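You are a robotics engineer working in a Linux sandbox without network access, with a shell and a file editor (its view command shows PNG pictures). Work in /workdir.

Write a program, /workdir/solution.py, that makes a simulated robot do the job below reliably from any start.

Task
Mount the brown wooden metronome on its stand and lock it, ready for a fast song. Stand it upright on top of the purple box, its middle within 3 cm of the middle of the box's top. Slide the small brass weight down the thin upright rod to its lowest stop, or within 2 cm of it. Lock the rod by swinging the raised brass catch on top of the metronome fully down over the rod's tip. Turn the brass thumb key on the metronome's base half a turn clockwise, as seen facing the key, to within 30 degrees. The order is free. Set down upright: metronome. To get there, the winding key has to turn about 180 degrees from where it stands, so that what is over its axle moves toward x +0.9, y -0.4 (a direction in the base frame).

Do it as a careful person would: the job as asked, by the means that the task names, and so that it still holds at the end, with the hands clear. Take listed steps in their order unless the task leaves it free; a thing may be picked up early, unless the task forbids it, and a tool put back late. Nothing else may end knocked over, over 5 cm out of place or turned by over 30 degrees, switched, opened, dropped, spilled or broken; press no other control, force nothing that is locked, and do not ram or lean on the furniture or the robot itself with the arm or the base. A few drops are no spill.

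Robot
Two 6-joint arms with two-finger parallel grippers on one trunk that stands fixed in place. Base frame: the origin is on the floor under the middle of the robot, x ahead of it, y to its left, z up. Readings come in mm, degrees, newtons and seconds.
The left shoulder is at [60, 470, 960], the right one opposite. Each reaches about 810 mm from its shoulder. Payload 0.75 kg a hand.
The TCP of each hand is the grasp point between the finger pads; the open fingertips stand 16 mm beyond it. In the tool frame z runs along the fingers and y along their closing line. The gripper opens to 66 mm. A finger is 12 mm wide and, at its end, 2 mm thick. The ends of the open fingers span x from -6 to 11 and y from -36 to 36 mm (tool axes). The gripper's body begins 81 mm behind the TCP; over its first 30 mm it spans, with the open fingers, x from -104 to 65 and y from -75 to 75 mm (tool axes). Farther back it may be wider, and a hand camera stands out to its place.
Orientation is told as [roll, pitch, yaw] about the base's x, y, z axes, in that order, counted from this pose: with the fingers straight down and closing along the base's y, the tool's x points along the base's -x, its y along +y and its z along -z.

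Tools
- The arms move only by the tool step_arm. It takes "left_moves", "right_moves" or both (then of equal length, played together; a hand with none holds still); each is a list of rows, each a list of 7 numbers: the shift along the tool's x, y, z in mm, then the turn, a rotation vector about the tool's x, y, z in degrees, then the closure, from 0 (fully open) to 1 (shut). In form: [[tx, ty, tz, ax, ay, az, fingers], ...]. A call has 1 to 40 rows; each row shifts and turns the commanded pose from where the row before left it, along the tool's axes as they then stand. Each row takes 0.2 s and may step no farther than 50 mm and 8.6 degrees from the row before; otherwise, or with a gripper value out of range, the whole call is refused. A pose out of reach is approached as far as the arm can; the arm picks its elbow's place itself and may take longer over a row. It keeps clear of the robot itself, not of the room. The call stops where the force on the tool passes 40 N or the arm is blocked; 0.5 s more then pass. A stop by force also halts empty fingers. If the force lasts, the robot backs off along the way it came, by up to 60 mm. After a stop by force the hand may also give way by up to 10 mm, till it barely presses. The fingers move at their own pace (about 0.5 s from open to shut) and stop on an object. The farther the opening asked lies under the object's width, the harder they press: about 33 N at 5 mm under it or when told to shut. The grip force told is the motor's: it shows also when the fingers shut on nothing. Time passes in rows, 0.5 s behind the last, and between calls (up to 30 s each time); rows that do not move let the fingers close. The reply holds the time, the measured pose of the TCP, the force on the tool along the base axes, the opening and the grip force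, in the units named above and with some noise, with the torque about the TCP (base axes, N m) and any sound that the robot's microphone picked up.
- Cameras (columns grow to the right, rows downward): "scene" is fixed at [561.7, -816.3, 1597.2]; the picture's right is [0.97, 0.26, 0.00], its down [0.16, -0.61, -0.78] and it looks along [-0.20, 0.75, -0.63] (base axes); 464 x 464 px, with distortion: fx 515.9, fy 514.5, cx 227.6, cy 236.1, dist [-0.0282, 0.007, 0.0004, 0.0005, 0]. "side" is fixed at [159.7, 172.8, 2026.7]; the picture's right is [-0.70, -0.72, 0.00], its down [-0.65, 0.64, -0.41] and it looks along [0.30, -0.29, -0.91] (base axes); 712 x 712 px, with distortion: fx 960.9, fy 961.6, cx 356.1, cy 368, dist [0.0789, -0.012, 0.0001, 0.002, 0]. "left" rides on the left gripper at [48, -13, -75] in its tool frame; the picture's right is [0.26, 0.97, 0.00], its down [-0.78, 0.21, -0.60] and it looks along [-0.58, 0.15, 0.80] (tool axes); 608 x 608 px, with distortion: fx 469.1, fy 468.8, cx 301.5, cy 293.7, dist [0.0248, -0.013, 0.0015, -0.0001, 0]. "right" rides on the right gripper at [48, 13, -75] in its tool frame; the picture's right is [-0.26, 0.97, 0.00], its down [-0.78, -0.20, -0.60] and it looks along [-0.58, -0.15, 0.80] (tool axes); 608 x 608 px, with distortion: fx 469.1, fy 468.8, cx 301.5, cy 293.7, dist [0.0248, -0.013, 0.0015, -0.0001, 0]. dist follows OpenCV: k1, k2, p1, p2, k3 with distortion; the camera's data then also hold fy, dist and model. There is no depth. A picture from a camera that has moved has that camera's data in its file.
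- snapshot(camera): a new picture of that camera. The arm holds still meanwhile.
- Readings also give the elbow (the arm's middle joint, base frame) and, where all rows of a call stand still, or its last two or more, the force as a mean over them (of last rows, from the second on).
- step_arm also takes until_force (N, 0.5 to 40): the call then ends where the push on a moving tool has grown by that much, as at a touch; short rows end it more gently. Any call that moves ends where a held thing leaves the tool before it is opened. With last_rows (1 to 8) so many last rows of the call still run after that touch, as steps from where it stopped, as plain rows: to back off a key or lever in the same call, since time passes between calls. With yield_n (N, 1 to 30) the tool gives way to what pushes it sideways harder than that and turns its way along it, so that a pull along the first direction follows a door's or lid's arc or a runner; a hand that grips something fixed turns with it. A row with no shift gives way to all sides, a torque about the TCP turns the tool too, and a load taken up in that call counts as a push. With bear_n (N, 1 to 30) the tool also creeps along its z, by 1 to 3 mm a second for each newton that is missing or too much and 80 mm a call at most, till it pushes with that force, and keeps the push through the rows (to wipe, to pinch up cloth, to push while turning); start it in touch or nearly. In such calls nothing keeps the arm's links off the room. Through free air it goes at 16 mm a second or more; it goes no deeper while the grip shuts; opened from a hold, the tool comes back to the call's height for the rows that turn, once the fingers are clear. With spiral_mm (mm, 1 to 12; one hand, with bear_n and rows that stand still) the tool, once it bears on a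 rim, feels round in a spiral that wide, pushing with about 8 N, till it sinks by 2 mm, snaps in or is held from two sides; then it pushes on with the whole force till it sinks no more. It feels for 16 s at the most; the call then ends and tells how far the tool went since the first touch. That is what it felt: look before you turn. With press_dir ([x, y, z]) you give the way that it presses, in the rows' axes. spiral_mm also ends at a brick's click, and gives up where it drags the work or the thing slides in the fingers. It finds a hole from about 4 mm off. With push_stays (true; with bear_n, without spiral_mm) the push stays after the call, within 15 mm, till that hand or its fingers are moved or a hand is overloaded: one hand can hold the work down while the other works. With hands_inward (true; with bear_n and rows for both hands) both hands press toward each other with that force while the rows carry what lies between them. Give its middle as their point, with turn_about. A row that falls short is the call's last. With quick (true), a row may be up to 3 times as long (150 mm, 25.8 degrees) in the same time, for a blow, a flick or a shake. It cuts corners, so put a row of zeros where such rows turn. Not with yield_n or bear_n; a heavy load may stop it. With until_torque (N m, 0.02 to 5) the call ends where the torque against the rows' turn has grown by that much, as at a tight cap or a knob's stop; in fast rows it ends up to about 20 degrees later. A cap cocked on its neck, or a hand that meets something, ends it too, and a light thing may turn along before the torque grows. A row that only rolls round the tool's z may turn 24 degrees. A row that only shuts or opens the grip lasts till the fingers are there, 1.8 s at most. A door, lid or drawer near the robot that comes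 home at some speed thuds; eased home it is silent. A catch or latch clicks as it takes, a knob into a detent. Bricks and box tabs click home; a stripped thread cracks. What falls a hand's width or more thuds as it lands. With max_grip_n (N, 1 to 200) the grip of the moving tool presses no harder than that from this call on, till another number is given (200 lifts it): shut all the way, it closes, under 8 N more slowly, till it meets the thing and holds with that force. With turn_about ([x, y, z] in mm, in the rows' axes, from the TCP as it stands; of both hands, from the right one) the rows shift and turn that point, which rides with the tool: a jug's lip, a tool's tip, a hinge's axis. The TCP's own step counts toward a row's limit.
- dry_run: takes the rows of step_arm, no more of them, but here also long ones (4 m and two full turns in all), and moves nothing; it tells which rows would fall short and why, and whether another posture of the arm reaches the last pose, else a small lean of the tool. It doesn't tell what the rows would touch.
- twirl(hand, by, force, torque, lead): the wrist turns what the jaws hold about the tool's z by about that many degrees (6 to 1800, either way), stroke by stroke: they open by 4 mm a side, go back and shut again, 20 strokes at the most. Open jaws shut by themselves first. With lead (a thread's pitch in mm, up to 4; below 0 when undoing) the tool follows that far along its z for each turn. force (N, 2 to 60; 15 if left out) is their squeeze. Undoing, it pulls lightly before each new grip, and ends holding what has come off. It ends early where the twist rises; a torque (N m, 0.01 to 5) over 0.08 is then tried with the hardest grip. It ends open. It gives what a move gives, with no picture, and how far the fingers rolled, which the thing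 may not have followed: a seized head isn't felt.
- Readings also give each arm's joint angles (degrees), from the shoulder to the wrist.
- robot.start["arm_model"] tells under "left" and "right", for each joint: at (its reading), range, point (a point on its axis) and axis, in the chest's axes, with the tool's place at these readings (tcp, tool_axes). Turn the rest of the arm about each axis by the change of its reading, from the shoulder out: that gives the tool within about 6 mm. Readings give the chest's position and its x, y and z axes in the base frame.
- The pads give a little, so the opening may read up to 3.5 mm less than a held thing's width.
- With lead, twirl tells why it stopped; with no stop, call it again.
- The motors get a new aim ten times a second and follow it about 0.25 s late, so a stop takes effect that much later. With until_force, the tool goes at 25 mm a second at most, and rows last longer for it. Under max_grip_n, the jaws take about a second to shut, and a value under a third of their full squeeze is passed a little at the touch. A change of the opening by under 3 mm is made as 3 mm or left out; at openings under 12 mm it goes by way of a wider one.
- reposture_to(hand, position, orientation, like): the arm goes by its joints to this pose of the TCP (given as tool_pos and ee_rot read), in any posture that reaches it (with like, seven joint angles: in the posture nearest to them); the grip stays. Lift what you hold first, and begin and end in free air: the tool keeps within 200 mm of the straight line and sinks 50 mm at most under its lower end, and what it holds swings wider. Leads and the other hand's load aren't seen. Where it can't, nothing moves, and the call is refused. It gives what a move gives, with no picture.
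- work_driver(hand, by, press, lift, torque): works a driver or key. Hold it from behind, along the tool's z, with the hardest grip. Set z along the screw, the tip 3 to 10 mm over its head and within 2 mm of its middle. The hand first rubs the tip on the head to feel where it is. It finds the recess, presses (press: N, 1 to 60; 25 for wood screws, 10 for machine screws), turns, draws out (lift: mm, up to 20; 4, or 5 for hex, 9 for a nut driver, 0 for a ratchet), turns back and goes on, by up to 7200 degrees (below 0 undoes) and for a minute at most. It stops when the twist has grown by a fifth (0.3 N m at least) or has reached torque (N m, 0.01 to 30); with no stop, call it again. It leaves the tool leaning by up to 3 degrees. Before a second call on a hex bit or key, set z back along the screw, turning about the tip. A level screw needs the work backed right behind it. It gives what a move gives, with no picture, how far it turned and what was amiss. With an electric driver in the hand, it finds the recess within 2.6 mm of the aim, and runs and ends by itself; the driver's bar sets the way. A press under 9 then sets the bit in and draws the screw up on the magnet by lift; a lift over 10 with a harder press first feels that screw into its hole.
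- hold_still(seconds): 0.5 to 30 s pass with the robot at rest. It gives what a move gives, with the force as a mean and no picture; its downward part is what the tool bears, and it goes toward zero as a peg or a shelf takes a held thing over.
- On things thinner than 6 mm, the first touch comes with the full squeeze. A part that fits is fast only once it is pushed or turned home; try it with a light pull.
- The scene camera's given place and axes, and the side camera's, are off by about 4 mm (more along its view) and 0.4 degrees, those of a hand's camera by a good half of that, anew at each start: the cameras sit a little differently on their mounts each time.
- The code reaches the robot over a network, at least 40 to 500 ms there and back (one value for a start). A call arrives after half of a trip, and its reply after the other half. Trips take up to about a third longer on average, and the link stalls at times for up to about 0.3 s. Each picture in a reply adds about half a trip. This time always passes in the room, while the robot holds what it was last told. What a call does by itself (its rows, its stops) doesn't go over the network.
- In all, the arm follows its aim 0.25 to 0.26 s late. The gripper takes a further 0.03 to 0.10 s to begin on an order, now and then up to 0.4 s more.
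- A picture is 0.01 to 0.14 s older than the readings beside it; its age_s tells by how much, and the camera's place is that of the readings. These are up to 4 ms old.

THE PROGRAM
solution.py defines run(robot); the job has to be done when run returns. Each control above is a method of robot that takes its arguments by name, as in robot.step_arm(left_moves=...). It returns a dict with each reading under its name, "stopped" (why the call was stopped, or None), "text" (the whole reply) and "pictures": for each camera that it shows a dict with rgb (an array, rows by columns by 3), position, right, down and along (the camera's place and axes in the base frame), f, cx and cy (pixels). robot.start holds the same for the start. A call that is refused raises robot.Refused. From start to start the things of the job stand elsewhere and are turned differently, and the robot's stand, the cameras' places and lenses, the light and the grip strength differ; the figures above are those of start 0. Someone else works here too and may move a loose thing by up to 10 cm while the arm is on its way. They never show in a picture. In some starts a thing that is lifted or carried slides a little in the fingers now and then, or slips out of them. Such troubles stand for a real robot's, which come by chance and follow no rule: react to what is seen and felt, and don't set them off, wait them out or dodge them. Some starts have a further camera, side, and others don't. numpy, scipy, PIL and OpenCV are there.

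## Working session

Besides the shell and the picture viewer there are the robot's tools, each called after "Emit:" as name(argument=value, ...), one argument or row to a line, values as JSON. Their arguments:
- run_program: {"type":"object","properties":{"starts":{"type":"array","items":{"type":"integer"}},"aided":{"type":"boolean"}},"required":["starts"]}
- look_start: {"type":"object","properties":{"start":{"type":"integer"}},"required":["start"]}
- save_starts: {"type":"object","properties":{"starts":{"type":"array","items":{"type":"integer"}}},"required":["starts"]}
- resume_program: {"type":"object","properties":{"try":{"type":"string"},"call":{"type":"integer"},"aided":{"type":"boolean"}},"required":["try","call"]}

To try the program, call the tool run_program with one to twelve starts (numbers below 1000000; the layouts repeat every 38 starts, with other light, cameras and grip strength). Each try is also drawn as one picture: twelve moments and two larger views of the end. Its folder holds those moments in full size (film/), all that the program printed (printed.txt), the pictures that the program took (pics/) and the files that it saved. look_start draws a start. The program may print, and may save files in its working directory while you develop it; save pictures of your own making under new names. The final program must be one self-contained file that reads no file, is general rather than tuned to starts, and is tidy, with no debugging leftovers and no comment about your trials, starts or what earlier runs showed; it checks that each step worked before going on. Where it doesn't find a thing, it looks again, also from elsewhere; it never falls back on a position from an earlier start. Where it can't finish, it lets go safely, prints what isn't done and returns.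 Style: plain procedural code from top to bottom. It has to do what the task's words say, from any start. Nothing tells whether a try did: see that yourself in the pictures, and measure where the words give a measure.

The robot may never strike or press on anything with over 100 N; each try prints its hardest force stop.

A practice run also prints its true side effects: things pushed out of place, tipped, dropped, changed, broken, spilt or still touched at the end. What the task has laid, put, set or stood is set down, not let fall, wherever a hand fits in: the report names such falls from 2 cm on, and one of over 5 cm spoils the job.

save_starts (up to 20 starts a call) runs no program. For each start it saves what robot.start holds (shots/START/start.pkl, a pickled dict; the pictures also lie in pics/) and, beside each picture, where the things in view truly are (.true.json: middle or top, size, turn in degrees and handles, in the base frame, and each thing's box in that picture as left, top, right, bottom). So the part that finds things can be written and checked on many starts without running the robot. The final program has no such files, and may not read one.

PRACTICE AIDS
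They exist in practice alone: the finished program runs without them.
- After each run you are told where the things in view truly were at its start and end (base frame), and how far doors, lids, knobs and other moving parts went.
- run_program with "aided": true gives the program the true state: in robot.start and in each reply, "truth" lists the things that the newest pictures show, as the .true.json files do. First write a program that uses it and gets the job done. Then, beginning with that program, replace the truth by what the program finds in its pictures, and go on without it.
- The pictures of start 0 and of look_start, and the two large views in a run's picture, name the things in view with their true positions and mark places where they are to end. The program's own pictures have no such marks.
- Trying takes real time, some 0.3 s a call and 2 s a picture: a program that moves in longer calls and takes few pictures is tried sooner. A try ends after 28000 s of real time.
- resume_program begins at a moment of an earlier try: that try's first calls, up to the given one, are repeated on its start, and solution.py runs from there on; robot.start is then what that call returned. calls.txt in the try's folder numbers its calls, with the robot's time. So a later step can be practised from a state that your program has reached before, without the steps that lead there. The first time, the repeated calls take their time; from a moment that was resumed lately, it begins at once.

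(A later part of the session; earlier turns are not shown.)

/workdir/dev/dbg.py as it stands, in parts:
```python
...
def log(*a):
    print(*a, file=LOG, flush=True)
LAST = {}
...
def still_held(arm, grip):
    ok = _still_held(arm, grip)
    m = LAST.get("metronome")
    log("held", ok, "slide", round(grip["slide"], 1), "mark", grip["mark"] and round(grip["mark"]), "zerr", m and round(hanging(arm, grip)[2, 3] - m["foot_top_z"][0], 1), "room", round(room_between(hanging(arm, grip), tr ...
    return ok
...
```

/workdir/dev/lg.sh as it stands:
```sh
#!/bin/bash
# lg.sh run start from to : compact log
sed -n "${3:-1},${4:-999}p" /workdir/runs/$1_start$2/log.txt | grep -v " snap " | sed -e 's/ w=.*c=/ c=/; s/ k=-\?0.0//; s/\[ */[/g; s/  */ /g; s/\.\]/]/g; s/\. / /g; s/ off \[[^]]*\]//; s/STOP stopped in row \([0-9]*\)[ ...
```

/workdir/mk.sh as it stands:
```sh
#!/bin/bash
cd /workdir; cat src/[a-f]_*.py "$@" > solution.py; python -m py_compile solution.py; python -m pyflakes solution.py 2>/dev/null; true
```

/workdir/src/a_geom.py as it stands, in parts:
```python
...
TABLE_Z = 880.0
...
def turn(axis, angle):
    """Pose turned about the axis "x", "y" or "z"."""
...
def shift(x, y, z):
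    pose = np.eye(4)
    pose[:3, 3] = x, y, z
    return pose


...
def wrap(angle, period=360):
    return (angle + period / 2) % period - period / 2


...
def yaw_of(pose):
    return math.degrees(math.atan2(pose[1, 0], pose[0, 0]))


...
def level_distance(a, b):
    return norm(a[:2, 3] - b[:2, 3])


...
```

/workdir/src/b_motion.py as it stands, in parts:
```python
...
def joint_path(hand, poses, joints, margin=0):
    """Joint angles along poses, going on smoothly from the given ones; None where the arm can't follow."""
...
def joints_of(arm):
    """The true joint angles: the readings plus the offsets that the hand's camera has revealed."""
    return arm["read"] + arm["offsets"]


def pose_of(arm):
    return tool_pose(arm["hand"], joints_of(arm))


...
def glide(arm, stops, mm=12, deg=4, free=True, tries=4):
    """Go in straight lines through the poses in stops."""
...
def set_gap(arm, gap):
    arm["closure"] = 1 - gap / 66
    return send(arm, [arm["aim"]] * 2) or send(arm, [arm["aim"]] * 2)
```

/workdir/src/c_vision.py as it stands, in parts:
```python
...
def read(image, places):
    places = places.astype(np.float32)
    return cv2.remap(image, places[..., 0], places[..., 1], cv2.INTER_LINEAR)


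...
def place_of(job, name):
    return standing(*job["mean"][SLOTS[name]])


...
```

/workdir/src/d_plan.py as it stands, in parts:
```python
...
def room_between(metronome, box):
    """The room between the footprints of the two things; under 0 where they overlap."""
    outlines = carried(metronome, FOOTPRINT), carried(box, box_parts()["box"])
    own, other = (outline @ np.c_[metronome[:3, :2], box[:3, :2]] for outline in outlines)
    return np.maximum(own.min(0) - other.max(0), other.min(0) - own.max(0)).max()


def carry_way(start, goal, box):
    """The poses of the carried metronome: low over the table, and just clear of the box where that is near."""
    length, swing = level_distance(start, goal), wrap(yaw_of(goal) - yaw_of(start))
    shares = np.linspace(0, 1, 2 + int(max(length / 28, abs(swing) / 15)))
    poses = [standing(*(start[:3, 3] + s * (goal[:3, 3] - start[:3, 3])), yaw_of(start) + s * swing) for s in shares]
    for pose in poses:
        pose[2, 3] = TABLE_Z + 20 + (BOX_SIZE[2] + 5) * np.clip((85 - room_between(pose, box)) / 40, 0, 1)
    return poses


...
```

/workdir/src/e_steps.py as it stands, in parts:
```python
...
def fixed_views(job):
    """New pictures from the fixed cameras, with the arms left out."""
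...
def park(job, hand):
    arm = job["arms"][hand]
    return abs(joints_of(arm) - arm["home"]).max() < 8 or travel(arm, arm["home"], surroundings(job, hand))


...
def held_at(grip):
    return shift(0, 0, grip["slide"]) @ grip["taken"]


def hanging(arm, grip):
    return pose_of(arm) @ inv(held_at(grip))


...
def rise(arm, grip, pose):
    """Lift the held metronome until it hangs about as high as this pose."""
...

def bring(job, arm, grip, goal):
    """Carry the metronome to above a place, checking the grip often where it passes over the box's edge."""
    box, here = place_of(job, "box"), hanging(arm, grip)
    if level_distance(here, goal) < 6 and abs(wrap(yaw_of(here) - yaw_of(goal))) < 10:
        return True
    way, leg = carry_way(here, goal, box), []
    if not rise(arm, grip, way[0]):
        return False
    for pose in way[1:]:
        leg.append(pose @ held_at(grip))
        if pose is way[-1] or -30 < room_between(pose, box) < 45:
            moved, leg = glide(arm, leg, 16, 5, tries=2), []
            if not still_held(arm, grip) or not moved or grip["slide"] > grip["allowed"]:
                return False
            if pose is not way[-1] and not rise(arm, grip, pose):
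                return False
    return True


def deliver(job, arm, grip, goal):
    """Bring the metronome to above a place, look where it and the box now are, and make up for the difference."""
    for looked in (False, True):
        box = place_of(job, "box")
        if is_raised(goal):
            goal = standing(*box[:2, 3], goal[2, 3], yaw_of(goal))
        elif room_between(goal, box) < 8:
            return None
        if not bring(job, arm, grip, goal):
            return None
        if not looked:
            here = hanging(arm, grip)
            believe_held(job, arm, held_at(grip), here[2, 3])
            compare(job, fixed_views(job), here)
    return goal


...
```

Emit:
run_program(
  starts=[114,115,117,118,119,121,122,124,129,130,131,132],
  aided=true,
)

```text
start 114: the program ran to its end; ended at 154 s after 73 calls; force stops 0; side effects: none; picture: runs/017_start114/film.png
truly, at the start (base frame, mm): metronome middle [545.0, -210.0, 993.0], turned -22.0 degrees; pedal box middle [467.0, 118.0, 912.0], turned 158.0 degrees; metronome weight middle [534.0, -236.0, 1033.0], slid to 45.0 (shut 0.0, open 90.0); metronome catch middle [539.0, -225.0, 1119.0], turned to 80.0 degrees (shut 0.0, open 80.0); winding key middle [545.0, -277.0, 910.0], turned to -0.0 degrees (shut 0.0, open 360.0); metronome pendulum middle [535.0, -235.0, 1018.0], turned to 0.0 degrees (shut -28.0, open 28.0)
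truly, at the end (base frame, mm): metronome middle [462.0, 121.0, 1057.0], turned -23.0 degrees; pedal box middle [467.0, 118.0, 912.0], turned 158.0 degrees; metronome weight middle [451.0, 95.0, 1053.0], slid to -0.0 (shut 0.0, open 90.0); metronome catch middle [451.0, 96.0, 1164.0], turned to -0.0 degrees (shut 0.0, open 80.0); winding key middle [460.0, 54.0, 975.0], turned to 184.9 degrees (shut 0.0, open 360.0); metronome pendulum middle [451.0, 96.0, 1083.0], turned to 0.4 degrees (shut -28.0, open 28.0)
truly, parts that move: metronome weight slides from 0 (shut) to 90 (open) mm: 45 at the start, -0 to 45 on the way, -0 at the end; metronome catch turns from 0 (shut) to 80 (open) degrees: 80 at the start, -0 to 80 on the way, -0 at the end; winding key turns from 0 (shut) to 360 (open) degrees: -0 at the start, -0 to 184.9 on the way, 184.9 at the end; metronome pendulum turns from -28 (shut) to 28 (open) degrees: 0 at the start, -0.4 to 0.4 on the way, 0.4 at the end
Done.

start 115: the program ran to its end; ended at 206 s after 95 calls; force stops 0; side effects: none; picture: runs/017_start115/film.png
truly, at the start (base frame, mm): metronome middle [473.0, -122.0, 993.0], turned 128.0 degrees; pedal box middle [532.0, 164.0, 912.0], turned 23.0 degrees; metronome weight middle [495.0, -105.0, 1033.0], slid to 45.0 (shut 0.0, open 90.0); metronome catch middle [486.0, -112.0, 1119.0], turned to 80.0 degrees (shut 0.0, open 80.0); winding key middle [506.0, -64.0, 910.0], turned to -0.0 degrees (shut 0.0, open 360.0); metronome pendulum middle [494.0, -105.0, 1018.0], turned to 0.0 degrees (shut -28.0, open 28.0)
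truly, at the end (base frame, mm): metronome middle [532.0, 159.0, 1057.0], turned -158.0 degrees; pedal box middle [532.0, 164.0, 912.0], turned 23.0 degrees; metronome weight middle [521.0, 185.0, 1053.0], slid to -0.0 (shut 0.0, open 90.0); metronome catch middle [522.0, 184.0, 1164.0], turned to -0.0 degrees (shut 0.0, open 80.0); winding key middle [485.0, 208.0, 975.0], turned to 177.4 degrees (shut 0.0, open 360.0); metronome pendulum middle [521.0, 184.0, 1083.0], turned to 0.4 degrees (shut -28.0, open 28.0)
truly, parts that move: metronome weight slides from 0 (shut) to 90 (open) mm: 45 at the start, -0 to 45 on the way, -0 at the end; metronome catch turns from 0 (shut) to 80 (open) degrees: 80 at the start, -0 to 80 on the way, -0 at the end; winding key turns from 0 (shut) to 360 (open) degrees: -0 at the start, -0.3 to 177.4 on the way, 177.4 at the end; metronome pendulum turns from -28 (shut) to 28 (open) degrees: 0 at the start, -0.3 to 0.4 on the way, 0.4 at the end
Done.

start 117: the program ran to its end; ended at 158 s after 73 calls; force stops 0; side effects: none; picture: runs/017_start117/film.png
truly, at the start (base frame, mm): metronome middle [491.0, -171.0, 993.0], turned 120.0 degrees; pedal box middle [452.0, -13.0, 912.0], turned -88.0 degrees; metronome weight middle [515.0, -157.0, 1033.0], slid to 45.0 (shut 0.0, open 90.0); metronome catch middle [505.0, -163.0, 1119.0], turned to 80.0 degrees (shut 0.0, open 80.0); winding key middle [532.0, -118.0, 910.0], turned to -0.0 degrees (shut 0.0, open 360.0); metronome pendulum middle [514.0, -157.0, 1018.0], turned to 0.0 degrees (shut -28.0, open 28.0)
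truly, at the end (base frame, mm): metronome middle [451.0, -12.0, 1057.0], turned -179.0 degrees; pedal box middle [452.0, -13.0, 912.0], turned -88.0 degrees; metronome weight middle [450.0, 16.0, 1053.0], slid to -0.0 (shut 0.0, open 90.0); metronome catch middle [451.0, 15.0, 1164.0], turned to -0.0 degrees (shut 0.0, open 80.0); winding key middle [425.0, 50.0, 975.0], turned to 179.9 degrees (shut 0.0, open 360.0)
truly, parts that move: metronome weight slides from 0 (shut) to 90 (open) mm: 45 at the start, -0 to 45 on the way, -0 at the end; metronome catch turns from 0 (shut) to 80 (open) degrees: 80 at the start, -0 to 80 on the way, -0 at the end; winding key turns from 0 (shut) to 360 (open) degrees: -0 at the start, -0.3 to 179.9 on the way, 179.9 at the end; metronome pendulum turns from -28 (shut) to 28 (open) degrees: 0 at the start, -0.3 to 0.4 on the way, 0.4 at the end
Done.

start 118: the program ran to its end; ended at 218 s after 112 calls; force stops 0; side effects: none; picture: runs/017_start118/film.png
truly, at the start (base frame, mm): metronome middle [396.0, -116.0, 993.0], turned -30.0 degrees; pedal box middle [571.0, 78.0, 912.0], turned -102.0 degrees; metronome weight middle [382.0, -140.0, 1033.0], slid to 45.0 (shut 0.0, open 90.0); metronome catch middle [388.0, -130.0, 1119.0], turned to 80.0 degrees (shut 0.0, open 80.0); winding key middle [386.0, -182.0, 910.0], turned to -0.0 degrees (shut 0.0, open 360.0); metronome pendulum middle [382.0, -139.0, 1018.0], turned to 0.0 degrees (shut -28.0, open 28.0)
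truly, at the end (base frame, mm): metronome middle [572.0, 82.0, 1057.0], turned -62.0 degrees; pedal box middle [571.0, 78.0, 912.0], turned -102.0 degrees; metronome weight middle [548.0, 68.0, 1053.0], slid to -0.0 (shut 0.0, open 90.0); metronome catch middle [548.0, 69.0, 1164.0], turned to -0.0 degrees (shut 0.0, open 80.0); winding key middle [529.0, 30.0, 975.0], turned to 179.9 degrees (shut 0.0, open 360.0)
truly, parts that move: metronome weight slides from 0 (shut) to 90 (open) mm: 45 at the start, -0 to 45 on the way, -0 at the end; metronome catch turns from 0 (shut) to 80 (open) degrees: 80 at the start, -0 to 80 on the way, -0 at the end; winding key turns from 0 (shut) to 360 (open) degrees: -0 at the start, -0.2 to 179.9 on the way, 179.9 at the end; metronome pendulum turns from -28 (shut) to 28 (open) degrees: 0 at the start, -0.4 to 0.4 on the way, 0.4 at the end
Done.

start 119: the program ran to its end; ended at 162 s after 73 calls; force stops 0; side effects: none; picture: runs/017_start119/film.png
truly, at the start (base frame, mm): metronome middle [382.0, -125.0, 993.0], turned -108.0 degrees; pedal box middle [609.0, -24.0, 912.0], turned -67.0 degrees; metronome weight middle [355.0, -116.0, 1033.0], slid to 45.0 (shut 0.0, open 90.0); metronome catch middle [366.0, -120.0, 1119.0], turned to 80.0 degrees (shut 0.0, open 80.0); winding key middle [315.0, -130.0, 910.0], turned to -0.0 degrees (shut 0.0, open 360.0); metronome pendulum middle [356.0, -117.0, 1018.0], turned to 0.0 degrees (shut -28.0, open 28.0)
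truly, at the end (base frame, mm): metronome middle [605.0, -19.0, 1057.0], turned -76.0 degrees; pedal box middle [609.0, -24.0, 912.0], turned -67.0 degrees; metronome weight middle [578.0, -26.0, 1053.0], slid to -0.0 (shut 0.0, open 90.0); metronome catch middle [579.0, -25.0, 1164.0], turned to -0.0 degrees (shut 0.0, open 80.0); winding key middle [550.0, -58.0, 975.0], turned to 180.1 degrees (shut 0.0, open 360.0)
truly, parts that move: metronome weight slides from 0 (shut) to 90 (open) mm: 45 at the start, -0 to 45 on the way, -0 at the end; metronome catch turns from 0 (shut) to 80 (open) degrees: 80 at the start, -0 to 80 on the way, -0 at the end; winding key turns from 0 (shut) to 360 (open) degrees: -0 at the start, -0 to 180.1 on the way, 180.1 at the end; metronome pendulum turns from -28 (shut) to 28 (open) degrees: 0 at the start, 0 to 0.4 on the way, 0.4 at the end
Done.

start 121: the program ran to its end; ended at 189 s after 96 calls; force stops 0; side effects: none; picture: runs/017_start121/film.png
truly, at the start (base frame, mm): metronome middle [362.0, -154.0, 993.0], turned 134.0 degrees; pedal box middle [568.0, 75.0, 912.0], turned -27.0 degrees; metronome weight middle [382.0, -134.0, 1033.0], slid to 45.0 (shut 0.0, open 90.0); metronome catch middle [374.0, -143.0, 1119.0], turned to 80.0 degrees (shut 0.0, open 80.0); winding key middle [389.0, -93.0, 910.0], turned to -0.0 degrees (shut 0.0, open 360.0); metronome pendulum middle [381.0, -135.0, 1018.0], turned to 0.0 degrees (shut -28.0, open 28.0)
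truly, at the end (base frame, mm): metronome middle [570.0, 68.0, 1057.0], turned -150.0 degrees; pedal box middle [568.0, 75.0, 912.0], turned -27.0 degrees; metronome weight middle [555.0, 92.0, 1053.0], slid to -0.0 (shut 0.0, open 90.0); metronome catch middle [556.0, 91.0, 1164.0], turned to -0.0 degrees (shut 0.0, open 80.0); winding key middle [517.0, 109.0, 975.0], turned to 179.1 degrees (shut 0.0, open 360.0)
truly, parts that move: metronome weight slides from 0 (shut) to 90 (open) mm: 45 at the start, -0 to 45 on the way, -0 at the end; metronome catch turns from 0 (shut) to 80 (open) degrees: 80 at the start, -0 to 80 on the way, -0 at the end; winding key turns from 0 (shut) to 360 (open) degrees: -0 at the start, -0 to 179.1 on the way, 179.1 at the end; metronome pendulum turns from -28 (shut) to 28 (open) degrees: 0 at the start, -0.1 to 0.4 on the way, 0.4 at the end
Done.

start 122: the program ran to its end; ended at 207 s after 102 calls; force stops 0; side effects: none; picture: runs/017_start122/film.png
truly, at the start (base frame, mm): metronome middle [416.0, 1.0, 993.0], turned 65.0 degrees; pedal box middle [565.0, 62.0, 912.0], turned 167.0 degrees; metronome weight middle [441.0, -11.0, 1033.0], slid to 45.0 (shut 0.0, open 90.0); metronome catch middle [431.0, -6.0, 1119.0], turned to 80.0 degrees (shut 0.0, open 80.0); winding key middle [483.0, -3.0, 910.0], turned to -0.0 degrees (shut 0.0, open 360.0)
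truly, at the end (base frame, mm): metronome middle [565.0, 62.0, 1057.0], turned -29.0 degrees; pedal box middle [565.0, 62.0, 912.0], turned 167.0 degrees; metronome weight middle [552.0, 38.0, 1053.0], slid to -0.0 (shut 0.0, open 90.0); metronome catch middle [552.0, 39.0, 1164.0], turned to -0.0 degrees (shut 0.0, open 80.0); winding key middle [557.0, -4.0, 975.0], turned to 177.9 degrees (shut 0.0, open 360.0)
truly, parts that move: metronome weight slides from 0 (shut) to 90 (open) mm: 45 at the start, -0 to 45 on the way, -0 at the end; metronome catch turns from 0 (shut) to 80 (open) degrees: 80 at the start, -0 to 80 on the way, -0 at the end; winding key turns from 0 (shut) to 360 (open) degrees: -0 at the start, -0 to 177.9 on the way, 177.9 at the end; metronome pendulum turns from -28 (shut) to 28 (open) degrees: 0 at the start, 0 to 0.4 on the way, 0.4 at the end
Done.

start 124: the program ran to its end; ended at 170 s after 75 calls; force stops 0; side effects: none; picture: runs/017_start124/film.png
truly, at the start (base frame, mm): metronome middle [436.0, 34.0, 993.0], turned 144.0 degrees; pedal box middle [573.0, 137.0, 912.0], turned 4.0 degrees; metronome weight middle [452.0, 57.0, 1033.0], slid to 45.0 (shut 0.0, open 90.0); metronome catch middle [446.0, 47.0, 1119.0], turned to 80.0 degrees (shut 0.0, open 80.0); winding key middle [452.0, 99.0, 910.0], turned to -0.0 degrees (shut 0.0, open 360.0)
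truly, at the end (base frame, mm): metronome middle [584.0, 130.0, 1057.0], turned -172.0 degrees; pedal box middle [573.0, 137.0, 912.0], turned 4.0 degrees; metronome weight middle [580.0, 158.0, 1053.0], slid to -0.0 (shut 0.0, open 90.0); metronome catch middle [580.0, 157.0, 1164.0], turned to -0.0 degrees (shut 0.0, open 80.0); winding key middle [551.0, 189.0, 975.0], turned to 179.2 degrees (shut 0.0, open 360.0); metronome pendulum middle [579.0, 157.0, 1083.0], turned to 0.4 degrees (shut -28.0, open 28.0)
truly, parts that move: metronome weight slides from 0 (shut) to 90 (open) mm: 45 at the start, -0 to 45 on the way, -0 at the end; metronome catch turns from 0 (shut) to 80 (open) degrees: 80 at the start, -0 to 80 on the way, -0 at the end; winding key turns from 0 (shut) to 360 (open) degrees: -0 at the start, -0.3 to 179.2 on the way, 179.2 at the end; metronome pendulum turns from -28 (shut) to 28 (open) degrees: 0 at the start, -0.4 to 0.4 on the way, 0.4 at the end
Done.

start 129: the program ran to its end; ended at 153 s after 70 calls; force stops 0; side effects: none; picture: runs/017_start129/film.png
truly, at the start (base frame, mm): metronome middle [481.0, -130.0, 993.0], turned -94.0 degrees; pedal box middle [447.0, 119.0, 912.0], turned 126.0 degrees; metronome weight middle [453.0, -128.0, 1033.0], slid to 45.0 (shut 0.0, open 90.0); metronome catch middle [465.0, -129.0, 1119.0], turned to 80.0 degrees (shut 0.0, open 80.0); winding key middle [417.0, -151.0, 910.0], turned to -0.0 degrees (shut 0.0, open 360.0); metronome pendulum middle [454.0, -128.0, 1018.0], turned to 0.0 degrees (shut -28.0, open 28.0)
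truly, at the end (base frame, mm): metronome middle [449.0, 124.0, 1057.0], turned -48.0 degrees; pedal box middle [447.0, 119.0, 912.0], turned 126.0 degrees; metronome weight middle [428.0, 105.0, 1053.0], slid to -0.0 (shut 0.0, open 90.0); metronome catch middle [429.0, 106.0, 1164.0], turned to -0.0 degrees (shut 0.0, open 80.0); winding key middle [419.0, 64.0, 975.0], turned to 179.5 degrees (shut 0.0, open 360.0); metronome pendulum middle [429.0, 105.0, 1083.0], turned to 0.4 degrees (shut -28.0, open 28.0)
truly, parts that move: metronome weight slides from 0 (shut) to 90 (open) mm: 45 at the start, -0 to 45 on the way, -0 at the end; metronome catch turns from 0 (shut) to 80 (open) degrees: 80 at the start, -0 to 80 on the way, -0 at the end; winding key turns from 0 (shut) to 360 (open) degrees: -0 at the start, -0 to 179.5 on the way, 179.5 at the end; metronome pendulum turns from -28 (shut) to 28 (open) degrees: 0 at the start, -0.4 to 0.4 on the way, 0.4 at the end
Done.

start 130: the program ran to its end; ended at 208 s after 96 calls; force stops 0; side effects: none; picture: runs/017_start130/film.png
truly, at the start (base frame, mm): metronome middle [495.0, -17.0, 993.0], turned -6.0 degrees; pedal box middle [584.0, 316.0, 912.0], turned 117.0 degrees; metronome weight middle [492.0, -45.0, 1033.0], slid to 45.0 (shut 0.0, open 90.0); metronome catch middle [493.0, -33.0, 1119.0], turned to 80.0 degrees (shut 0.0, open 80.0); winding key middle [513.0, -82.0, 910.0], turned to -0.0 degrees (shut 0.0, open 360.0)
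truly, at the end (base frame, mm): metronome middle [586.0, 316.0, 1057.0], turned -82.0 degrees; pedal box middle [584.0, 316.0, 912.0], turned 117.0 degrees; metronome weight middle [558.0, 312.0, 1053.0], slid to -0.0 (shut 0.0, open 90.0); metronome catch middle [559.0, 313.0, 1164.0], turned to -0.0 degrees (shut 0.0, open 80.0); winding key middle [528.0, 283.0, 975.0], turned to 180.1 degrees (shut 0.0, open 360.0); metronome pendulum middle [559.0, 312.0, 1083.0], turned to 0.4 degrees (shut -28.0, open 28.0)
truly, parts that move: metronome weight slides from 0 (shut) to 90 (open) mm: 45 at the start, -0 to 45 on the way, -0 at the end; metronome catch turns from 0 (shut) to 80 (open) degrees: 80 at the start, -0 to 80 on the way, -0 at the end; winding key turns from 0 (shut) to 360 (open) degrees: -0 at the start, -0 to 180.1 on the way, 180.1 at the end; metronome pendulum turns from -28 (shut) to 28 (open) degrees: 0 at the start, -0.4 to 0.4 on the way, 0.4 at the end
Done.

start 131: the program ran to its end; ended at 283 s after 98 calls; force stops 0; side effects: metronome tipped; metronome was dropped, not set down; picture: runs/017_start131/film.png
truly, at the start (base frame, mm): metronome middle [307.0, -113.0, 993.0], turned 14.0 degrees; pedal box middle [440.0, 76.0, 912.0], turned -103.0 degrees; metronome weight middle [314.0, -140.0, 1033.0], slid to 45.0 (shut 0.0, open 90.0); metronome catch middle [311.0, -129.0, 1119.0], turned to 80.0 degrees (shut 0.0, open 80.0); winding key middle [346.0, -168.0, 910.0], turned to -0.0 degrees (shut 0.0, open 360.0); metronome pendulum middle [313.0, -139.0, 1018.0], turned to -0.0 degrees (shut -28.0, open 28.0)
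truly, at the end (base frame, mm): metronome middle [278.0, 104.0, 923.0], turned 19.0 degrees; pedal box middle [440.0, 76.0, 912.0], turned -103.0 degrees; metronome weight middle [265.0, 140.0, 950.0], slid to 42.0 (shut 0.0, open 90.0); metronome catch middle [243.0, 206.0, 947.0], turned to 0.3 degrees (shut 0.0, open 80.0); winding key middle [328.0, 36.0, 988.0], turned to -0.0 degrees (shut 0.0, open 360.0); metronome pendulum middle [269.0, 129.0, 950.0], turned to -0.4 degrees (shut -28.0, open 28.0)
truly, parts that move: metronome weight slides from 0 (shut) to 90 (open) mm: 45 at the start, 42 to 45 on the way, 42 at the end; metronome catch turns from 0 (shut) to 80 (open) degrees: 80 at the start, -0 to 80 on the way, 0.3 at the end; winding key turns from 0 (shut) to 360 (open) degrees: -0 at the start, -0 to -0 on the way, -0 at the end; metronome pendulum turns from -28 (shut) to 28 (open) degrees: -0 at the start, -0.4 to 0.1 on the way, -0.4 at the end
The metronome slipped from the hand.
The carry step did not work; looking again.
The carry step did not work; looking again.
The carry step did not work; looking again.
The carry step did not work; looking again.
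The carry step did not work; looking again.
The carry step did not work; looking again.
The carry step did not work; looking again.
The carry step did not work; looking again.
Not done: carry, weight, key

start 132: the program ran to its end; ended at 200 s after 89 calls; force stops 0; side effects: none; picture: runs/017_start132/film.png
truly, at the start (base frame, mm): metronome middle [415.0, -115.0, 993.0], turned 145.0 degrees; pedal box middle [586.0, 73.0, 912.0], turned -48.0 degrees; metronome weight middle [431.0, -92.0, 1033.0], slid to 45.0 (shut 0.0, open 90.0); metronome catch middle [424.0, -102.0, 1119.0], turned to 80.0 degrees (shut 0.0, open 80.0); winding key middle [430.0, -50.0, 910.0], turned to -0.0 degrees (shut 0.0, open 360.0); metronome pendulum middle [431.0, -93.0, 1018.0], turned to 0.0 degrees (shut -28.0, open 28.0)
truly, at the end (base frame, mm): metronome middle [598.0, 76.0, 1057.0], turned -163.0 degrees; pedal box middle [586.0, 73.0, 912.0], turned -48.0 degrees; metronome weight middle [589.0, 102.0, 1053.0], slid to -0.0 (shut 0.0, open 90.0); metronome catch middle [590.0, 101.0, 1164.0], turned to -0.0 degrees (shut 0.0, open 80.0); winding key middle [555.0, 128.0, 975.0], turned to 174.7 degrees (shut 0.0, open 360.0)
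truly, parts that move: metronome weight slides from 0 (shut) to 90 (open) mm: 45 at the start, -0 to 45 on the way, -0 at the end; metronome catch turns from 0 (shut) to 80 (open) degrees: 80 at the start, -0 to 80 on the way, -0 at the end; winding key turns from 0 (shut) to 360 (open) degrees: -0 at the start, -3 to 174.7 on the way, 174.7 at the end; metronome pendulum turns from -28 (shut) to 28 (open) degrees: 0 at the start, -0.4 to 0.4 on the way, 0.4 at the end
The metronome slipped from the hand.
The carry step did not work; looking again.
Done.
```

```bash
cd /workdir; python dev/sm.py '017*' | grep "#"|cut -c1-250; W=170 dev/lg.sh 017 131 | grep -A22 "^PLAN carry" | head -32;  W=170 dev/lg.sh 017 132 | grep -B8 -A4 "held False"
```

```text
017_115 L1 95 off 5 z1057  t0 w=-0.0 c=-0.0 k=177.4 p=0.4 | S #31dz6.8
017_118 L4 112 off 4 z1057  t0 w=-0.0 c=-0.0 k=179.9 p=0.4 | S #99dz6.8
017_124 L10 75 off 13 z1057  t0 w=-0.0 c=-0.0 k=179.2 p=0.4 | S #65M[ 7 -2 0]
017_131 L17 98 off 164 z923  t92 w=42.0 c=0.3 k=-0.0 p=-0.4 | S #28left #28sl0F S S #42sight0.34/1023 S #47sight0.43/1178 S #52sight0.42/1091 S S #62sight0.37/1149 S #67sight0.54/1356 S S #77sight0.59/1071 S #82sight0.35/973 S S
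017_132 L18 89 off 12 z1057  t0 w=-0.0 c=-0.0 k=174.7 p=0.4 | S #26left #26sl0F S
PLAN carry:l30@-180->box[442 79]-2(1.0) weight:r20@0(0.9) key:r0@0(1.0) | M [307 -113 993] y14 t0 B [440 76] c=-0.0 p=0.0
 #16 r 19r f=[2 1 -9] gap=66.1 z=1160 q=[-1 -20 91 3 108 2] | M [307 -113 993] y14 t0 B [440 76] c=-0.0 p=0.0 
 #18 l 23r f=[4 0 6] gap=66.1 z=1049 q=[55 -8 121 66 21 -76] | M [307 -113 993] y14 t0 B [440 76] c=-0.0 p=0.0 
sight #19 0.86/1189 moved change [15 1.2 12.2 -1.1 1.3 -0.2] at [319 -108 880 12]
 #20 l 9r f=[-8 11 -4] gap=66.1 z=1078 q=[57 4 102 53 24 -60] | M [307 -113 993] y14 t0 B [440 76] c=-0.0 p=0.0 
sight #21 0.97/625 change [-4.7 -0.9 0.6 -0.6 0 -0.3] at [309 -109 880 10]
compare #23 scB0.85 siB0.94 scM0.85 siM0.88 err [3 4] [2 3] cams [7 3 -4 1]
 #24 l 5r f=[-7 14 -4] gap=66.1 z=1085 q=[59 10 93 47 24 -52] | M [307 -113 993] y14 t0 B [440 76] c=-0.0 p=0.0 
 #25 l 8r f=[-10 16 -5] gap=66.1 z=1084 q=[61 19 80 38 26 -42] | M [307 -113 993] y14 t0 B [440 76] c=-0.0 p=0.0 
 #26 l 2r f=[-4 11 0] gap=47.9 z=1084 q=[61 19 80 38 26 -42] | M [307 -113 993] y14 t0 B [440 76] c=-0.0 p=0.1 
 #27 l 5r f=[1 -1 -14] gap=47.9 z=1108 q=[61 18 76 34 29 -37] | M [306 -113 1016] y14 t0 B [440 76] c=-0.0 p=0.1 
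held True slide 0 mark -111 zerr 0.5 room 99
 #28 l 9r f=[1 -2 2] gap=0.0 z=1171 q=[54 13 73 40 40 -44] | M [278 104 923] y19 t92 B [440 76] c=0.3 p=-0.4 STOP5 held
held False slide 0 mark -111 zerr 92.2 room 57
 #29 l 2r f=[-1 1 -1] gap=66.1 z=1171 q=[54 13 73 40 40 -44] | M [278 104 923] y19 t92 B [440 76] c=0.3 p=-0.4 
 #30 l 19r f=[9 -11 4] gap=66.1 z=1151 q=[39 -13 109 60 44 -71] | M [278 104 923] y19 t92 B [440 76] c=0.3 p=-0.4 
 #31 l 2r f=[9 -9 2] gap=66.1 z=1151 q=[39 -13 109 60 44 -71] | M [278 104 923] y19 t92 B [440 76] c=0.3 p=-0.4 
 #33 l 20r f=[1 -1 -9] gap=66.1 z=1162 q=[0 -20 90 1 108 1] | M [278 104 923] y19 t92 B [440 76] c=0.3 p=-0.4 
SURVEY 0.2 metronome 0.53 [282 27 880] -164 box 0.95 [445 82 880] 77 | M [278 104 923] y19 t92 B [440 76] c=0.3 p=-0.4
 #36 l 9r f=[-7 9 -20] gap=66.1 z=1294 q=[45 -6 50 -6 115 17] | M [278 104 923] y19 t92 B [440 76] c=0.3 p=-0.4 
 #37 r 9r f=[-7 -10 -23] gap=66.1 z=1291 q=[44 -6 50 -5 116 17] | M [278 104 923] y19 t92 B [440 76] c=0.3 p=-0.4 
SURVEY 0.2 metronome 0.56 [281 29 880] -162 box 0.95 [445 82 880] 77 | M [278 104 923] y19 t92 B [440 76] c=0.3 p=-0.4
compare #39 scB0.94 siB0.95 scM0.63 siM0.45! err [4 5] [-3 -78] cams [8 3 -5 0]
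PLAN carry:l40@0->box[444 81]-163(0.9) weight:l30@0(1.0) key:l0@0(1.0) | M [278 104 923] y19 t92 B [440 76] c=0.3 p=-0.4
 #40 r 9r f=[12 2 11] gap=66.1 z=1158 q=[-1 -19 91 3 109 2] | M [278 104 923] y19 t92 B [440 76] c=0.3 p=-0.4 
 #41 l 13r f=[8 -8 6] gap=66.1 z=1079 q=[51 -30 129 30 35 -37] | M [278 104 923] y19 t92 B [440 76] c=0.3 p=-0.4 
sight #42 0.34/1023 FAILED
 #43 l 16r f=[-9 -1 -11] gap=66.1 z=1161 q=[0 -19 90 2 108 1] | M [278 104 923] y19 t92 B [440 76] c=0.3 p=-0.4 
SURVEY 0.2 metronome 0.56 [296 39 880] -161 box 0.92 [443 82 880] 77 | M [278 104 923] y19 t92 B [440 76] c=0.3 p=-0.4
compare #45 scB0.64 siB0.94 scM0.63 siM0.44! err [-7 7] [-3 -86] cams [5 3 -4 -0]
PLAN carry:l50@0->box[433 83]-109(0.9) weight:l30@0(1.0) key:l0@0(1.0) | M [278 104 923] y19 t92 B [440 76] c=0.3 p=-0.4
 #46 l 13r f=[6 -8 8] gap=66.1 z=1095 q=[64 -26 118 1 46 2] | M [278 104 923] y19 t92 B [440 76] c=0.3 p=-0.4 
sight #19 0.91/883 change [1 0.4 0.1 -0 -0.1 0.3] at [417 -114 880 144]
compare #21 scB0.92 siB0.76 scM0.76 siM0.82 err [10 7] [3 1] cams [-10 5 6 0]
 #22 r 5r f=[-9 -9 -4] gap=65.7 z=1076 q=[38 -11 113 24 32 -31] | M [415 -115 993] y145 t0 B [586 73] c=-0.0 p=0.0 
 #23 r 8r f=[-10 -9 -6] gap=65.7 z=1076 q=[41 -2 103 21 31 -27] | M [415 -115 993] y145 t0 B [586 73] c=-0.0 p=0.0 
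 #24 r 2r f=[-8 -6 0] gap=47.3 z=1076 q=[41 -2 103 21 31 -27] | M [415 -115 993] y145 t0 B [586 73] c=-0.0 p=0.1 
 #25 r 4r f=[3 2 -15] gap=47.3 z=1097 q=[41 -3 100 19 35 -24] | M [415 -115 1013] y145 t0 B [586 73] c=-0.0 p=0.1 
held True slide 0 mark -109 zerr -0.3 room 92
 #26 r 9r f=[9 7 8] gap=0.0 z=1161 q=[38 13 68 38 64 -52] | M [414 -62 993] y169 t0 B [586 73] c=-0.0 p=0.4 STOP9 held
held False slide 0 mark -109 zerr 85.0 room 38
 #27 r 2r f=[8 6 7] gap=65.9 z=1160 q=[38 13 68 38 64 -52] | M [414 -62 993] y169 t0 B [586 73] c=-0.0 p=0.4 
 #28 r 19r f=[14 6 5] gap=65.9 z=1156 q=[17 -6 93 49 74 -73] | M [414 -62 993] y169 t0 B [586 73] c=-0.0 p=0.4 
 #29 r 2r f=[13 6 5] gap=65.9 z=1156 q=[17 -6 93 49 74 -73] | M [414 -62 993] y169 t0 B [586 73] c=-0.0 p=0.4 
 #31 r 17r f=[1 1 -8] gap=65.9 z=1155 q=[1 -19 91 0 108 1] | M [414 -62 993] y169 t0 B [586 73] c=-0.0 p=0.4 
```

View /workdir/runs/017_start131/film.png

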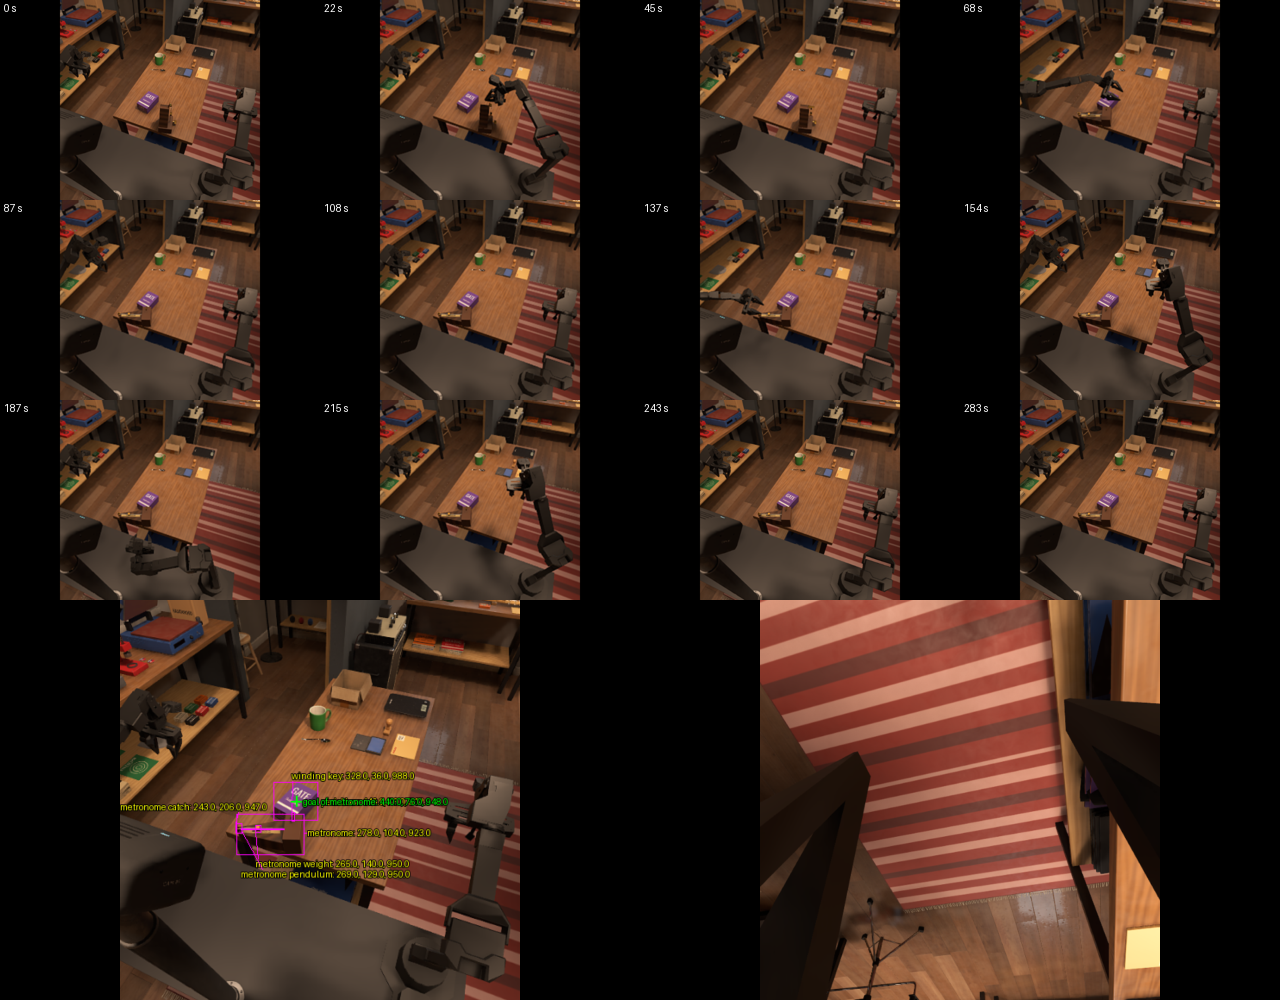

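```bash
cd /workdir && python - <<'EOF'
import pickle
S=pickle.load(open('runs/017_start131/sights.pkl','rb'))
print(S[-1]['truth']['metronome'])
EOF
python - <<'EOF'
import re
s = open('/workdir/src/d_plan.py').read()
s = s.replace('max(length / 28, abs(swing) / 15)', 'max(length / 24, abs(swing) / 15)').replace('np.clip((85 - room_between(pose, box)) / 40, 0, 1)', 'np.clip((75 - room_between(pose, box)) / 35, 0, 1)')
open('/workdir/src/d_plan.py', 'w').write(s)
s = open('/workdir/src/e_steps.py').read()
a = s.index('def bring('); b = s.index('def deliver(')
s = s[:a] + '''def bring(job, arm, grip, goal):
    """Carry the metronome to above a place: off its footing, low across the table, then in one go over the box."""
    here = hanging(arm, grip)
    if level_distance(here, goal) < 6 and abs(wrap(yaw_of(here) - yaw_of(goal))) < 10:
        return True
    way = carry_way(here, goal, place_of(job, "box"))
    first = way[0].copy()
    first[2, 3] = min(first[2, 3], max(here[2, 3], TABLE_Z) + 25)
    low = len(list(itertools.takewhile(lambda pose: pose[2, 3] <= TABLE_Z + 20, way)))
    if not rise(arm, grip, first):
        return False
    for leg in filter(None, (way[1:low], way[low:])):
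        moved = glide(arm, [pose @ held_at(grip) for pose in leg], 25, 5, tries=2)
        if not still_held(arm, grip) or not moved or grip["slide"] > grip["allowed"]:
            return False
    return True


''' + s[b:]
open('/workdir/src/e_steps.py', 'w').write(s)
EOF
cat > dev/e9.py <<'EOF'
# development: tip the metronome over once
_convey = convey
TIPPED = []
def convey(job, arm, start, goal):
    if TIPPED: return _convey(job, arm, start, goal)
    TIPPED.append(1)
    held = inv(start) @ pose_of(arm); box = place_of(job, "box")
    rng = np.random.default_rng(int(abs(start[0, 3] * 1000)))
    for az in rng.permutation(WANT):
        d = 54.5 if abs(az) == 90 else 44.3
        frame = start @ turn("z", az) @ shift(0, d, 0)
        end = frame @ shift(0, 220, 0)
        if min(level_distance(frame @ shift(0, k, 0), box) for k in (0, 60, 120, 180, 220)) < 125 or not 250 < end[0, 3] < 720: continue
        top = 66 if az == 180 else 48
        poses = [shift(0, 0, 14 * (az == 180) * (a > 40)) @ frame @ turn("x", -a) @ inv(frame) @ start @ held for a in np.linspace(0, top, 14)[1:]]
        if joint_path(arm["hand"], poses, joints_of(arm), 0) is None: continue
        log("TIP", az)
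        glide(arm, poses, 12, 4, free=False)
        set_gap(arm, 66)
        arm["loaded"] = False
        glide(arm, [pose_of(arm) @ shift(0, 0, -50)], 12)
        log("TIPPED", {k: v for k, v in LAST["metronome"].items() if k not in ("box", "handles")})
        if STOP_AFTER_TIP:
            park(job, arm["hand"]); fixed_views(job); log("TIPPED", {k: {a: v[a] for a in ("centre", "tilt", "yaw") if a in v} for k, v in LAST.items() if k != "n" and ("metron" in k or "key" in k)}); raise SystemExit
        return False
    log("NO TIP")
    if STOP_AFTER_TIP: raise SystemExit
    return _convey(job, arm, start, goal)
WANT, STOP_AFTER_TIP = [90, -90, 180], True
EOF
./mk.sh dev/dbg.py dev/e9.py
```

```text
{'name': 'metronome', 'centre': [278.0, 104.0, 923.0], 'size': [110.0, 90.0, 225.0], 'yaw': 19.0, 'tilt': 92, 'foot_top_z': [875.0, 972.0]}
```

Emit:
run_program(
  starts=[152,153,158,164,165,167],
  aided=true,
)

```text
start 152: the program ran to its end; ended at 65 s after 26 calls; force stops 0; side effects: metronome is still touched; picture: runs/018_start152/film.png
truly, at the start (base frame, mm): metronome middle [545.0, -210.0, 993.0], turned -22.0 degrees; pedal box middle [467.0, 118.0, 912.0], turned 158.0 degrees; metronome weight middle [534.0, -236.0, 1033.0], slid to 45.0 (shut 0.0, open 90.0); metronome catch middle [539.0, -225.0, 1119.0], turned to 80.0 degrees (shut 0.0, open 80.0); winding key middle [545.0, -277.0, 910.0], turned to -0.0 degrees (shut 0.0, open 360.0); metronome pendulum middle [535.0, -235.0, 1018.0], turned to 0.0 degrees (shut -28.0, open 28.0)
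truly, at the end (base frame, mm): metronome middle [545.0, -210.0, 993.0], turned -22.0 degrees; pedal box middle [467.0, 118.0, 912.0], turned 158.0 degrees; metronome weight middle [535.0, -236.0, 1033.0], slid to 45.0 (shut 0.0, open 90.0); metronome catch middle [535.0, -235.0, 1100.0], turned to -0.0 degrees (shut 0.0, open 80.0); winding key middle [545.0, -277.0, 910.0], turned to -0.0 degrees (shut 0.0, open 360.0); metronome pendulum middle [535.0, -235.0, 1019.0], turned to 0.2 degrees (shut -28.0, open 28.0); ink pad middle [920.0, -130.0, 888.0], turned 0.0 degrees
truly, parts that move: metronome weight slides from 0 (shut) to 90 (open) mm: 45 at the start, 45 to 45 on the way, 45 at the end; metronome catch turns from 0 (shut) to 80 (open) degrees: 80 at the start, -0 to 80 on the way, -0 at the end; winding key turns from 0 (shut) to 360 (open) degrees: -0 at the start, -0 to -0 on the way, -0 at the end; metronome pendulum turns from -28 (shut) to 28 (open) degrees: 0 at the start, 0 to 0.2 on the way, 0.2 at the end

start 153: the program ran to its end; ended at 71 s after 30 calls; force stops 0; side effects: metronome tipped; metronome on the floor; metronome was dropped, not set down; picture: runs/018_start153/film.png
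truly, at the start (base frame, mm): metronome middle [473.0, -122.0, 993.0], turned 128.0 degrees; pedal box middle [532.0, 164.0, 912.0], turned 23.0 degrees; metronome weight middle [495.0, -105.0, 1033.0], slid to 45.0 (shut 0.0, open 90.0); metronome catch middle [486.0, -112.0, 1119.0], turned to 80.0 degrees (shut 0.0, open 80.0); winding key middle [506.0, -64.0, 910.0], turned to -0.0 degrees (shut 0.0, open 360.0); metronome pendulum middle [494.0, -105.0, 1018.0], turned to 0.0 degrees (shut -28.0, open 28.0)
truly, at the end (base frame, mm): metronome middle [684.0, -377.0, 59.0], turned 126.0 degrees; pedal box middle [532.0, 164.0, 912.0], turned 23.0 degrees
truly, parts that move: metronome weight slides from 0 (shut) to 90 (open) mm: 45 at the start, 18.1 to 45 on the way, 18.1 at the end; metronome catch turns from 0 (shut) to 80 (open) degrees: 80 at the start, -0 to 80 on the way, -0 at the end; winding key turns from 0 (shut) to 360 (open) degrees: -0 at the start, -5.3 to -0 on the way, -5.3 at the end; metronome pendulum turns from -28 (shut) to 28 (open) degrees: 0 at the start, -0.4 to 0 on the way, -0.4 at the end

start 158: the program ran to its end; ended at 65 s after 28 calls; force stops 0; side effects: metronome is still touched; picture: runs/018_start158/film.png
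truly, at the start (base frame, mm): metronome middle [524.0, -205.0, 993.0], turned 81.0 degrees; pedal box middle [544.0, 77.0, 912.0], turned 13.0 degrees; metronome weight middle [552.0, -210.0, 1033.0], slid to 45.0 (shut 0.0, open 90.0); metronome catch middle [540.0, -208.0, 1119.0], turned to 80.0 degrees (shut 0.0, open 80.0); winding key middle [590.0, -191.0, 910.0], turned to -0.0 degrees (shut 0.0, open 360.0); metronome pendulum middle [551.0, -209.0, 1018.0], turned to 0.0 degrees (shut -28.0, open 28.0)
truly, at the end (base frame, mm): metronome middle [526.0, -199.0, 993.0], turned 82.0 degrees; pedal box middle [544.0, 77.0, 912.0], turned 13.0 degrees; metronome weight middle [554.0, -202.0, 1033.0], slid to 45.0 (shut 0.0, open 90.0); metronome catch middle [553.0, -202.0, 1100.0], turned to -0.0 degrees (shut 0.0, open 80.0); winding key middle [591.0, -183.0, 910.0], turned to -0.0 degrees (shut 0.0, open 360.0); metronome pendulum middle [553.0, -202.0, 1019.0], turned to 0.4 degrees (shut -28.0, open 28.0)
truly, parts that move: metronome weight slides from 0 (shut) to 90 (open) mm: 45 at the start, 45 to 45 on the way, 45 at the end; metronome catch turns from 0 (shut) to 80 (open) degrees: 80 at the start, -0 to 80 on the way, -0 at the end; winding key turns from 0 (shut) to 360 (open) degrees: -0 at the start, -0 to -0 on the way, -0 at the end; metronome pendulum turns from -28 (shut) to 28 (open) degrees: 0 at the start, 0 to 0.4 on the way, 0.4 at the end

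start 164: the program ran to its end; ended at 87 s after 29 calls; force stops 0; side effects: metronome tipped; metronome on the floor; metronome was dropped, not set down; picture: runs/018_start164/film.png
truly, at the start (base frame, mm): metronome middle [511.0, -174.0, 993.0], turned -108.0 degrees; pedal box middle [630.0, 183.0, 912.0], turned 5.0 degrees; metronome weight middle [484.0, -165.0, 1033.0], slid to 45.0 (shut 0.0, open 90.0); metronome catch middle [495.0, -169.0, 1119.0], turned to 80.0 degrees (shut 0.0, open 80.0); winding key middle [444.0, -178.0, 910.0], turned to -0.0 degrees (shut 0.0, open 360.0); metronome pendulum middle [485.0, -166.0, 1018.0], turned to 0.0 degrees (shut -28.0, open 28.0)
truly, at the end (base frame, mm): metronome middle [359.0, -254.0, 45.0], turned -76.0 degrees; pedal box middle [630.0, 183.0, 912.0], turned 5.0 degrees; metronome weight middle [405.0, -322.0, 24.0], slid to 85.3 (shut 0.0, open 90.0); metronome catch middle [410.0, -348.0, 19.0], turned to 0.2 degrees (shut 0.0, open 80.0)
truly, parts that move: metronome weight slides from 0 (shut) to 90 (open) mm: 45 at the start, 44.9 to 85.3 on the way, 85.3 at the end; metronome catch turns from 0 (shut) to 80 (open) degrees: 80 at the start, -0 to 80 on the way, 0.2 at the end; winding key turns from 0 (shut) to 360 (open) degrees: -0 at the start, -0 to 16.8 on the way, 1.1 at the end; metronome pendulum turns from -28 (shut) to 28 (open) degrees: 0 at the start, -0.4 to 0.2 on the way, -0.4 at the end

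start 165: the program ran to its end; ended at 67 s after 25 calls; force stops 0; side effects: metronome is still touched; picture: runs/018_start165/film.png
truly, at the start (base frame, mm): metronome middle [423.0, 4.0, 993.0], turned 25.0 degrees; pedal box middle [552.0, 290.0, 912.0], turned 22.0 degrees; metronome weight middle [435.0, -21.0, 1033.0], slid to 45.0 (shut 0.0, open 90.0); metronome catch middle [430.0, -11.0, 1119.0], turned to 80.0 degrees (shut 0.0, open 80.0); winding key middle [472.0, -42.0, 910.0], turned to -0.0 degrees (shut 0.0, open 360.0)
truly, at the end (base frame, mm): metronome middle [423.0, 4.0, 993.0], turned 25.0 degrees; pedal box middle [552.0, 290.0, 912.0], turned 22.0 degrees; metronome weight middle [435.0, -21.0, 1033.0], slid to 45.0 (shut 0.0, open 90.0); metronome catch middle [434.0, -21.0, 1100.0], turned to -0.0 degrees (shut 0.0, open 80.0); winding key middle [472.0, -42.0, 910.0], turned to -0.0 degrees (shut 0.0, open 360.0); metronome pendulum middle [434.0, -20.0, 1019.0], turned to 0.1 degrees (shut -28.0, open 28.0)
truly, parts that move: metronome weight slides from 0 (shut) to 90 (open) mm: 45 at the start, 45 to 45 on the way, 45 at the end; metronome catch turns from 0 (shut) to 80 (open) degrees: 80 at the start, -0 to 80 on the way, -0 at the end; winding key turns from 0 (shut) to 360 (open) degrees: -0 at the start, -0 to -0 on the way, -0 at the end; metronome pendulum turns from -28 (shut) to 28 (open) degrees: 0 at the start, 0 to 0.1 on the way, 0.1 at the end

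start 167: the program ran to its end; ended at 83 s after 30 calls; force stops 0; side effects: none; picture: runs/018_start167/film.png
truly, at the start (base frame, mm): metronome middle [481.0, -130.0, 993.0], turned -94.0 degrees; pedal box middle [447.0, 119.0, 912.0], turned 126.0 degrees; metronome weight middle [453.0, -128.0, 1033.0], slid to 45.0 (shut 0.0, open 90.0); metronome catch middle [465.0, -129.0, 1119.0], turned to 80.0 degrees (shut 0.0, open 80.0); winding key middle [417.0, -151.0, 910.0], turned to -0.0 degrees (shut 0.0, open 360.0); metronome pendulum middle [454.0, -128.0, 1018.0], turned to 0.0 degrees (shut -28.0, open 28.0)
truly, at the end (base frame, mm): metronome middle [430.0, -215.0, 993.0], turned -85.0 degrees; pedal box middle [447.0, 119.0, 912.0], turned 126.0 degrees; metronome weight middle [402.0, -218.0, 1023.0], slid to 34.5 (shut 0.0, open 90.0); metronome catch middle [408.0, -217.0, 1115.0], turned to 53.7 degrees (shut 0.0, open 80.0); winding key middle [370.0, -245.0, 910.0], turned to 0.0 degrees (shut 0.0, open 360.0); metronome pendulum middle [403.0, -218.0, 1018.0], turned to 0.1 degrees (shut -28.0, open 28.0)
truly, parts that move: metronome weight slides from 0 (shut) to 90 (open) mm: 45 at the start, 34.5 to 45 on the way, 34.5 at the end; metronome catch turns from 0 (shut) to 80 (open) degrees: 80 at the start, -0 to 80 on the way, 53.7 at the end; winding key turns from 0 (shut) to 360 (open) degrees: -0 at the start, -0 to -0 on the way, 0 at the end; metronome pendulum turns from -28 (shut) to 28 (open) degrees: 0 at the start, -0.4 to 0.4 on the way, 0.1 at the end
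```

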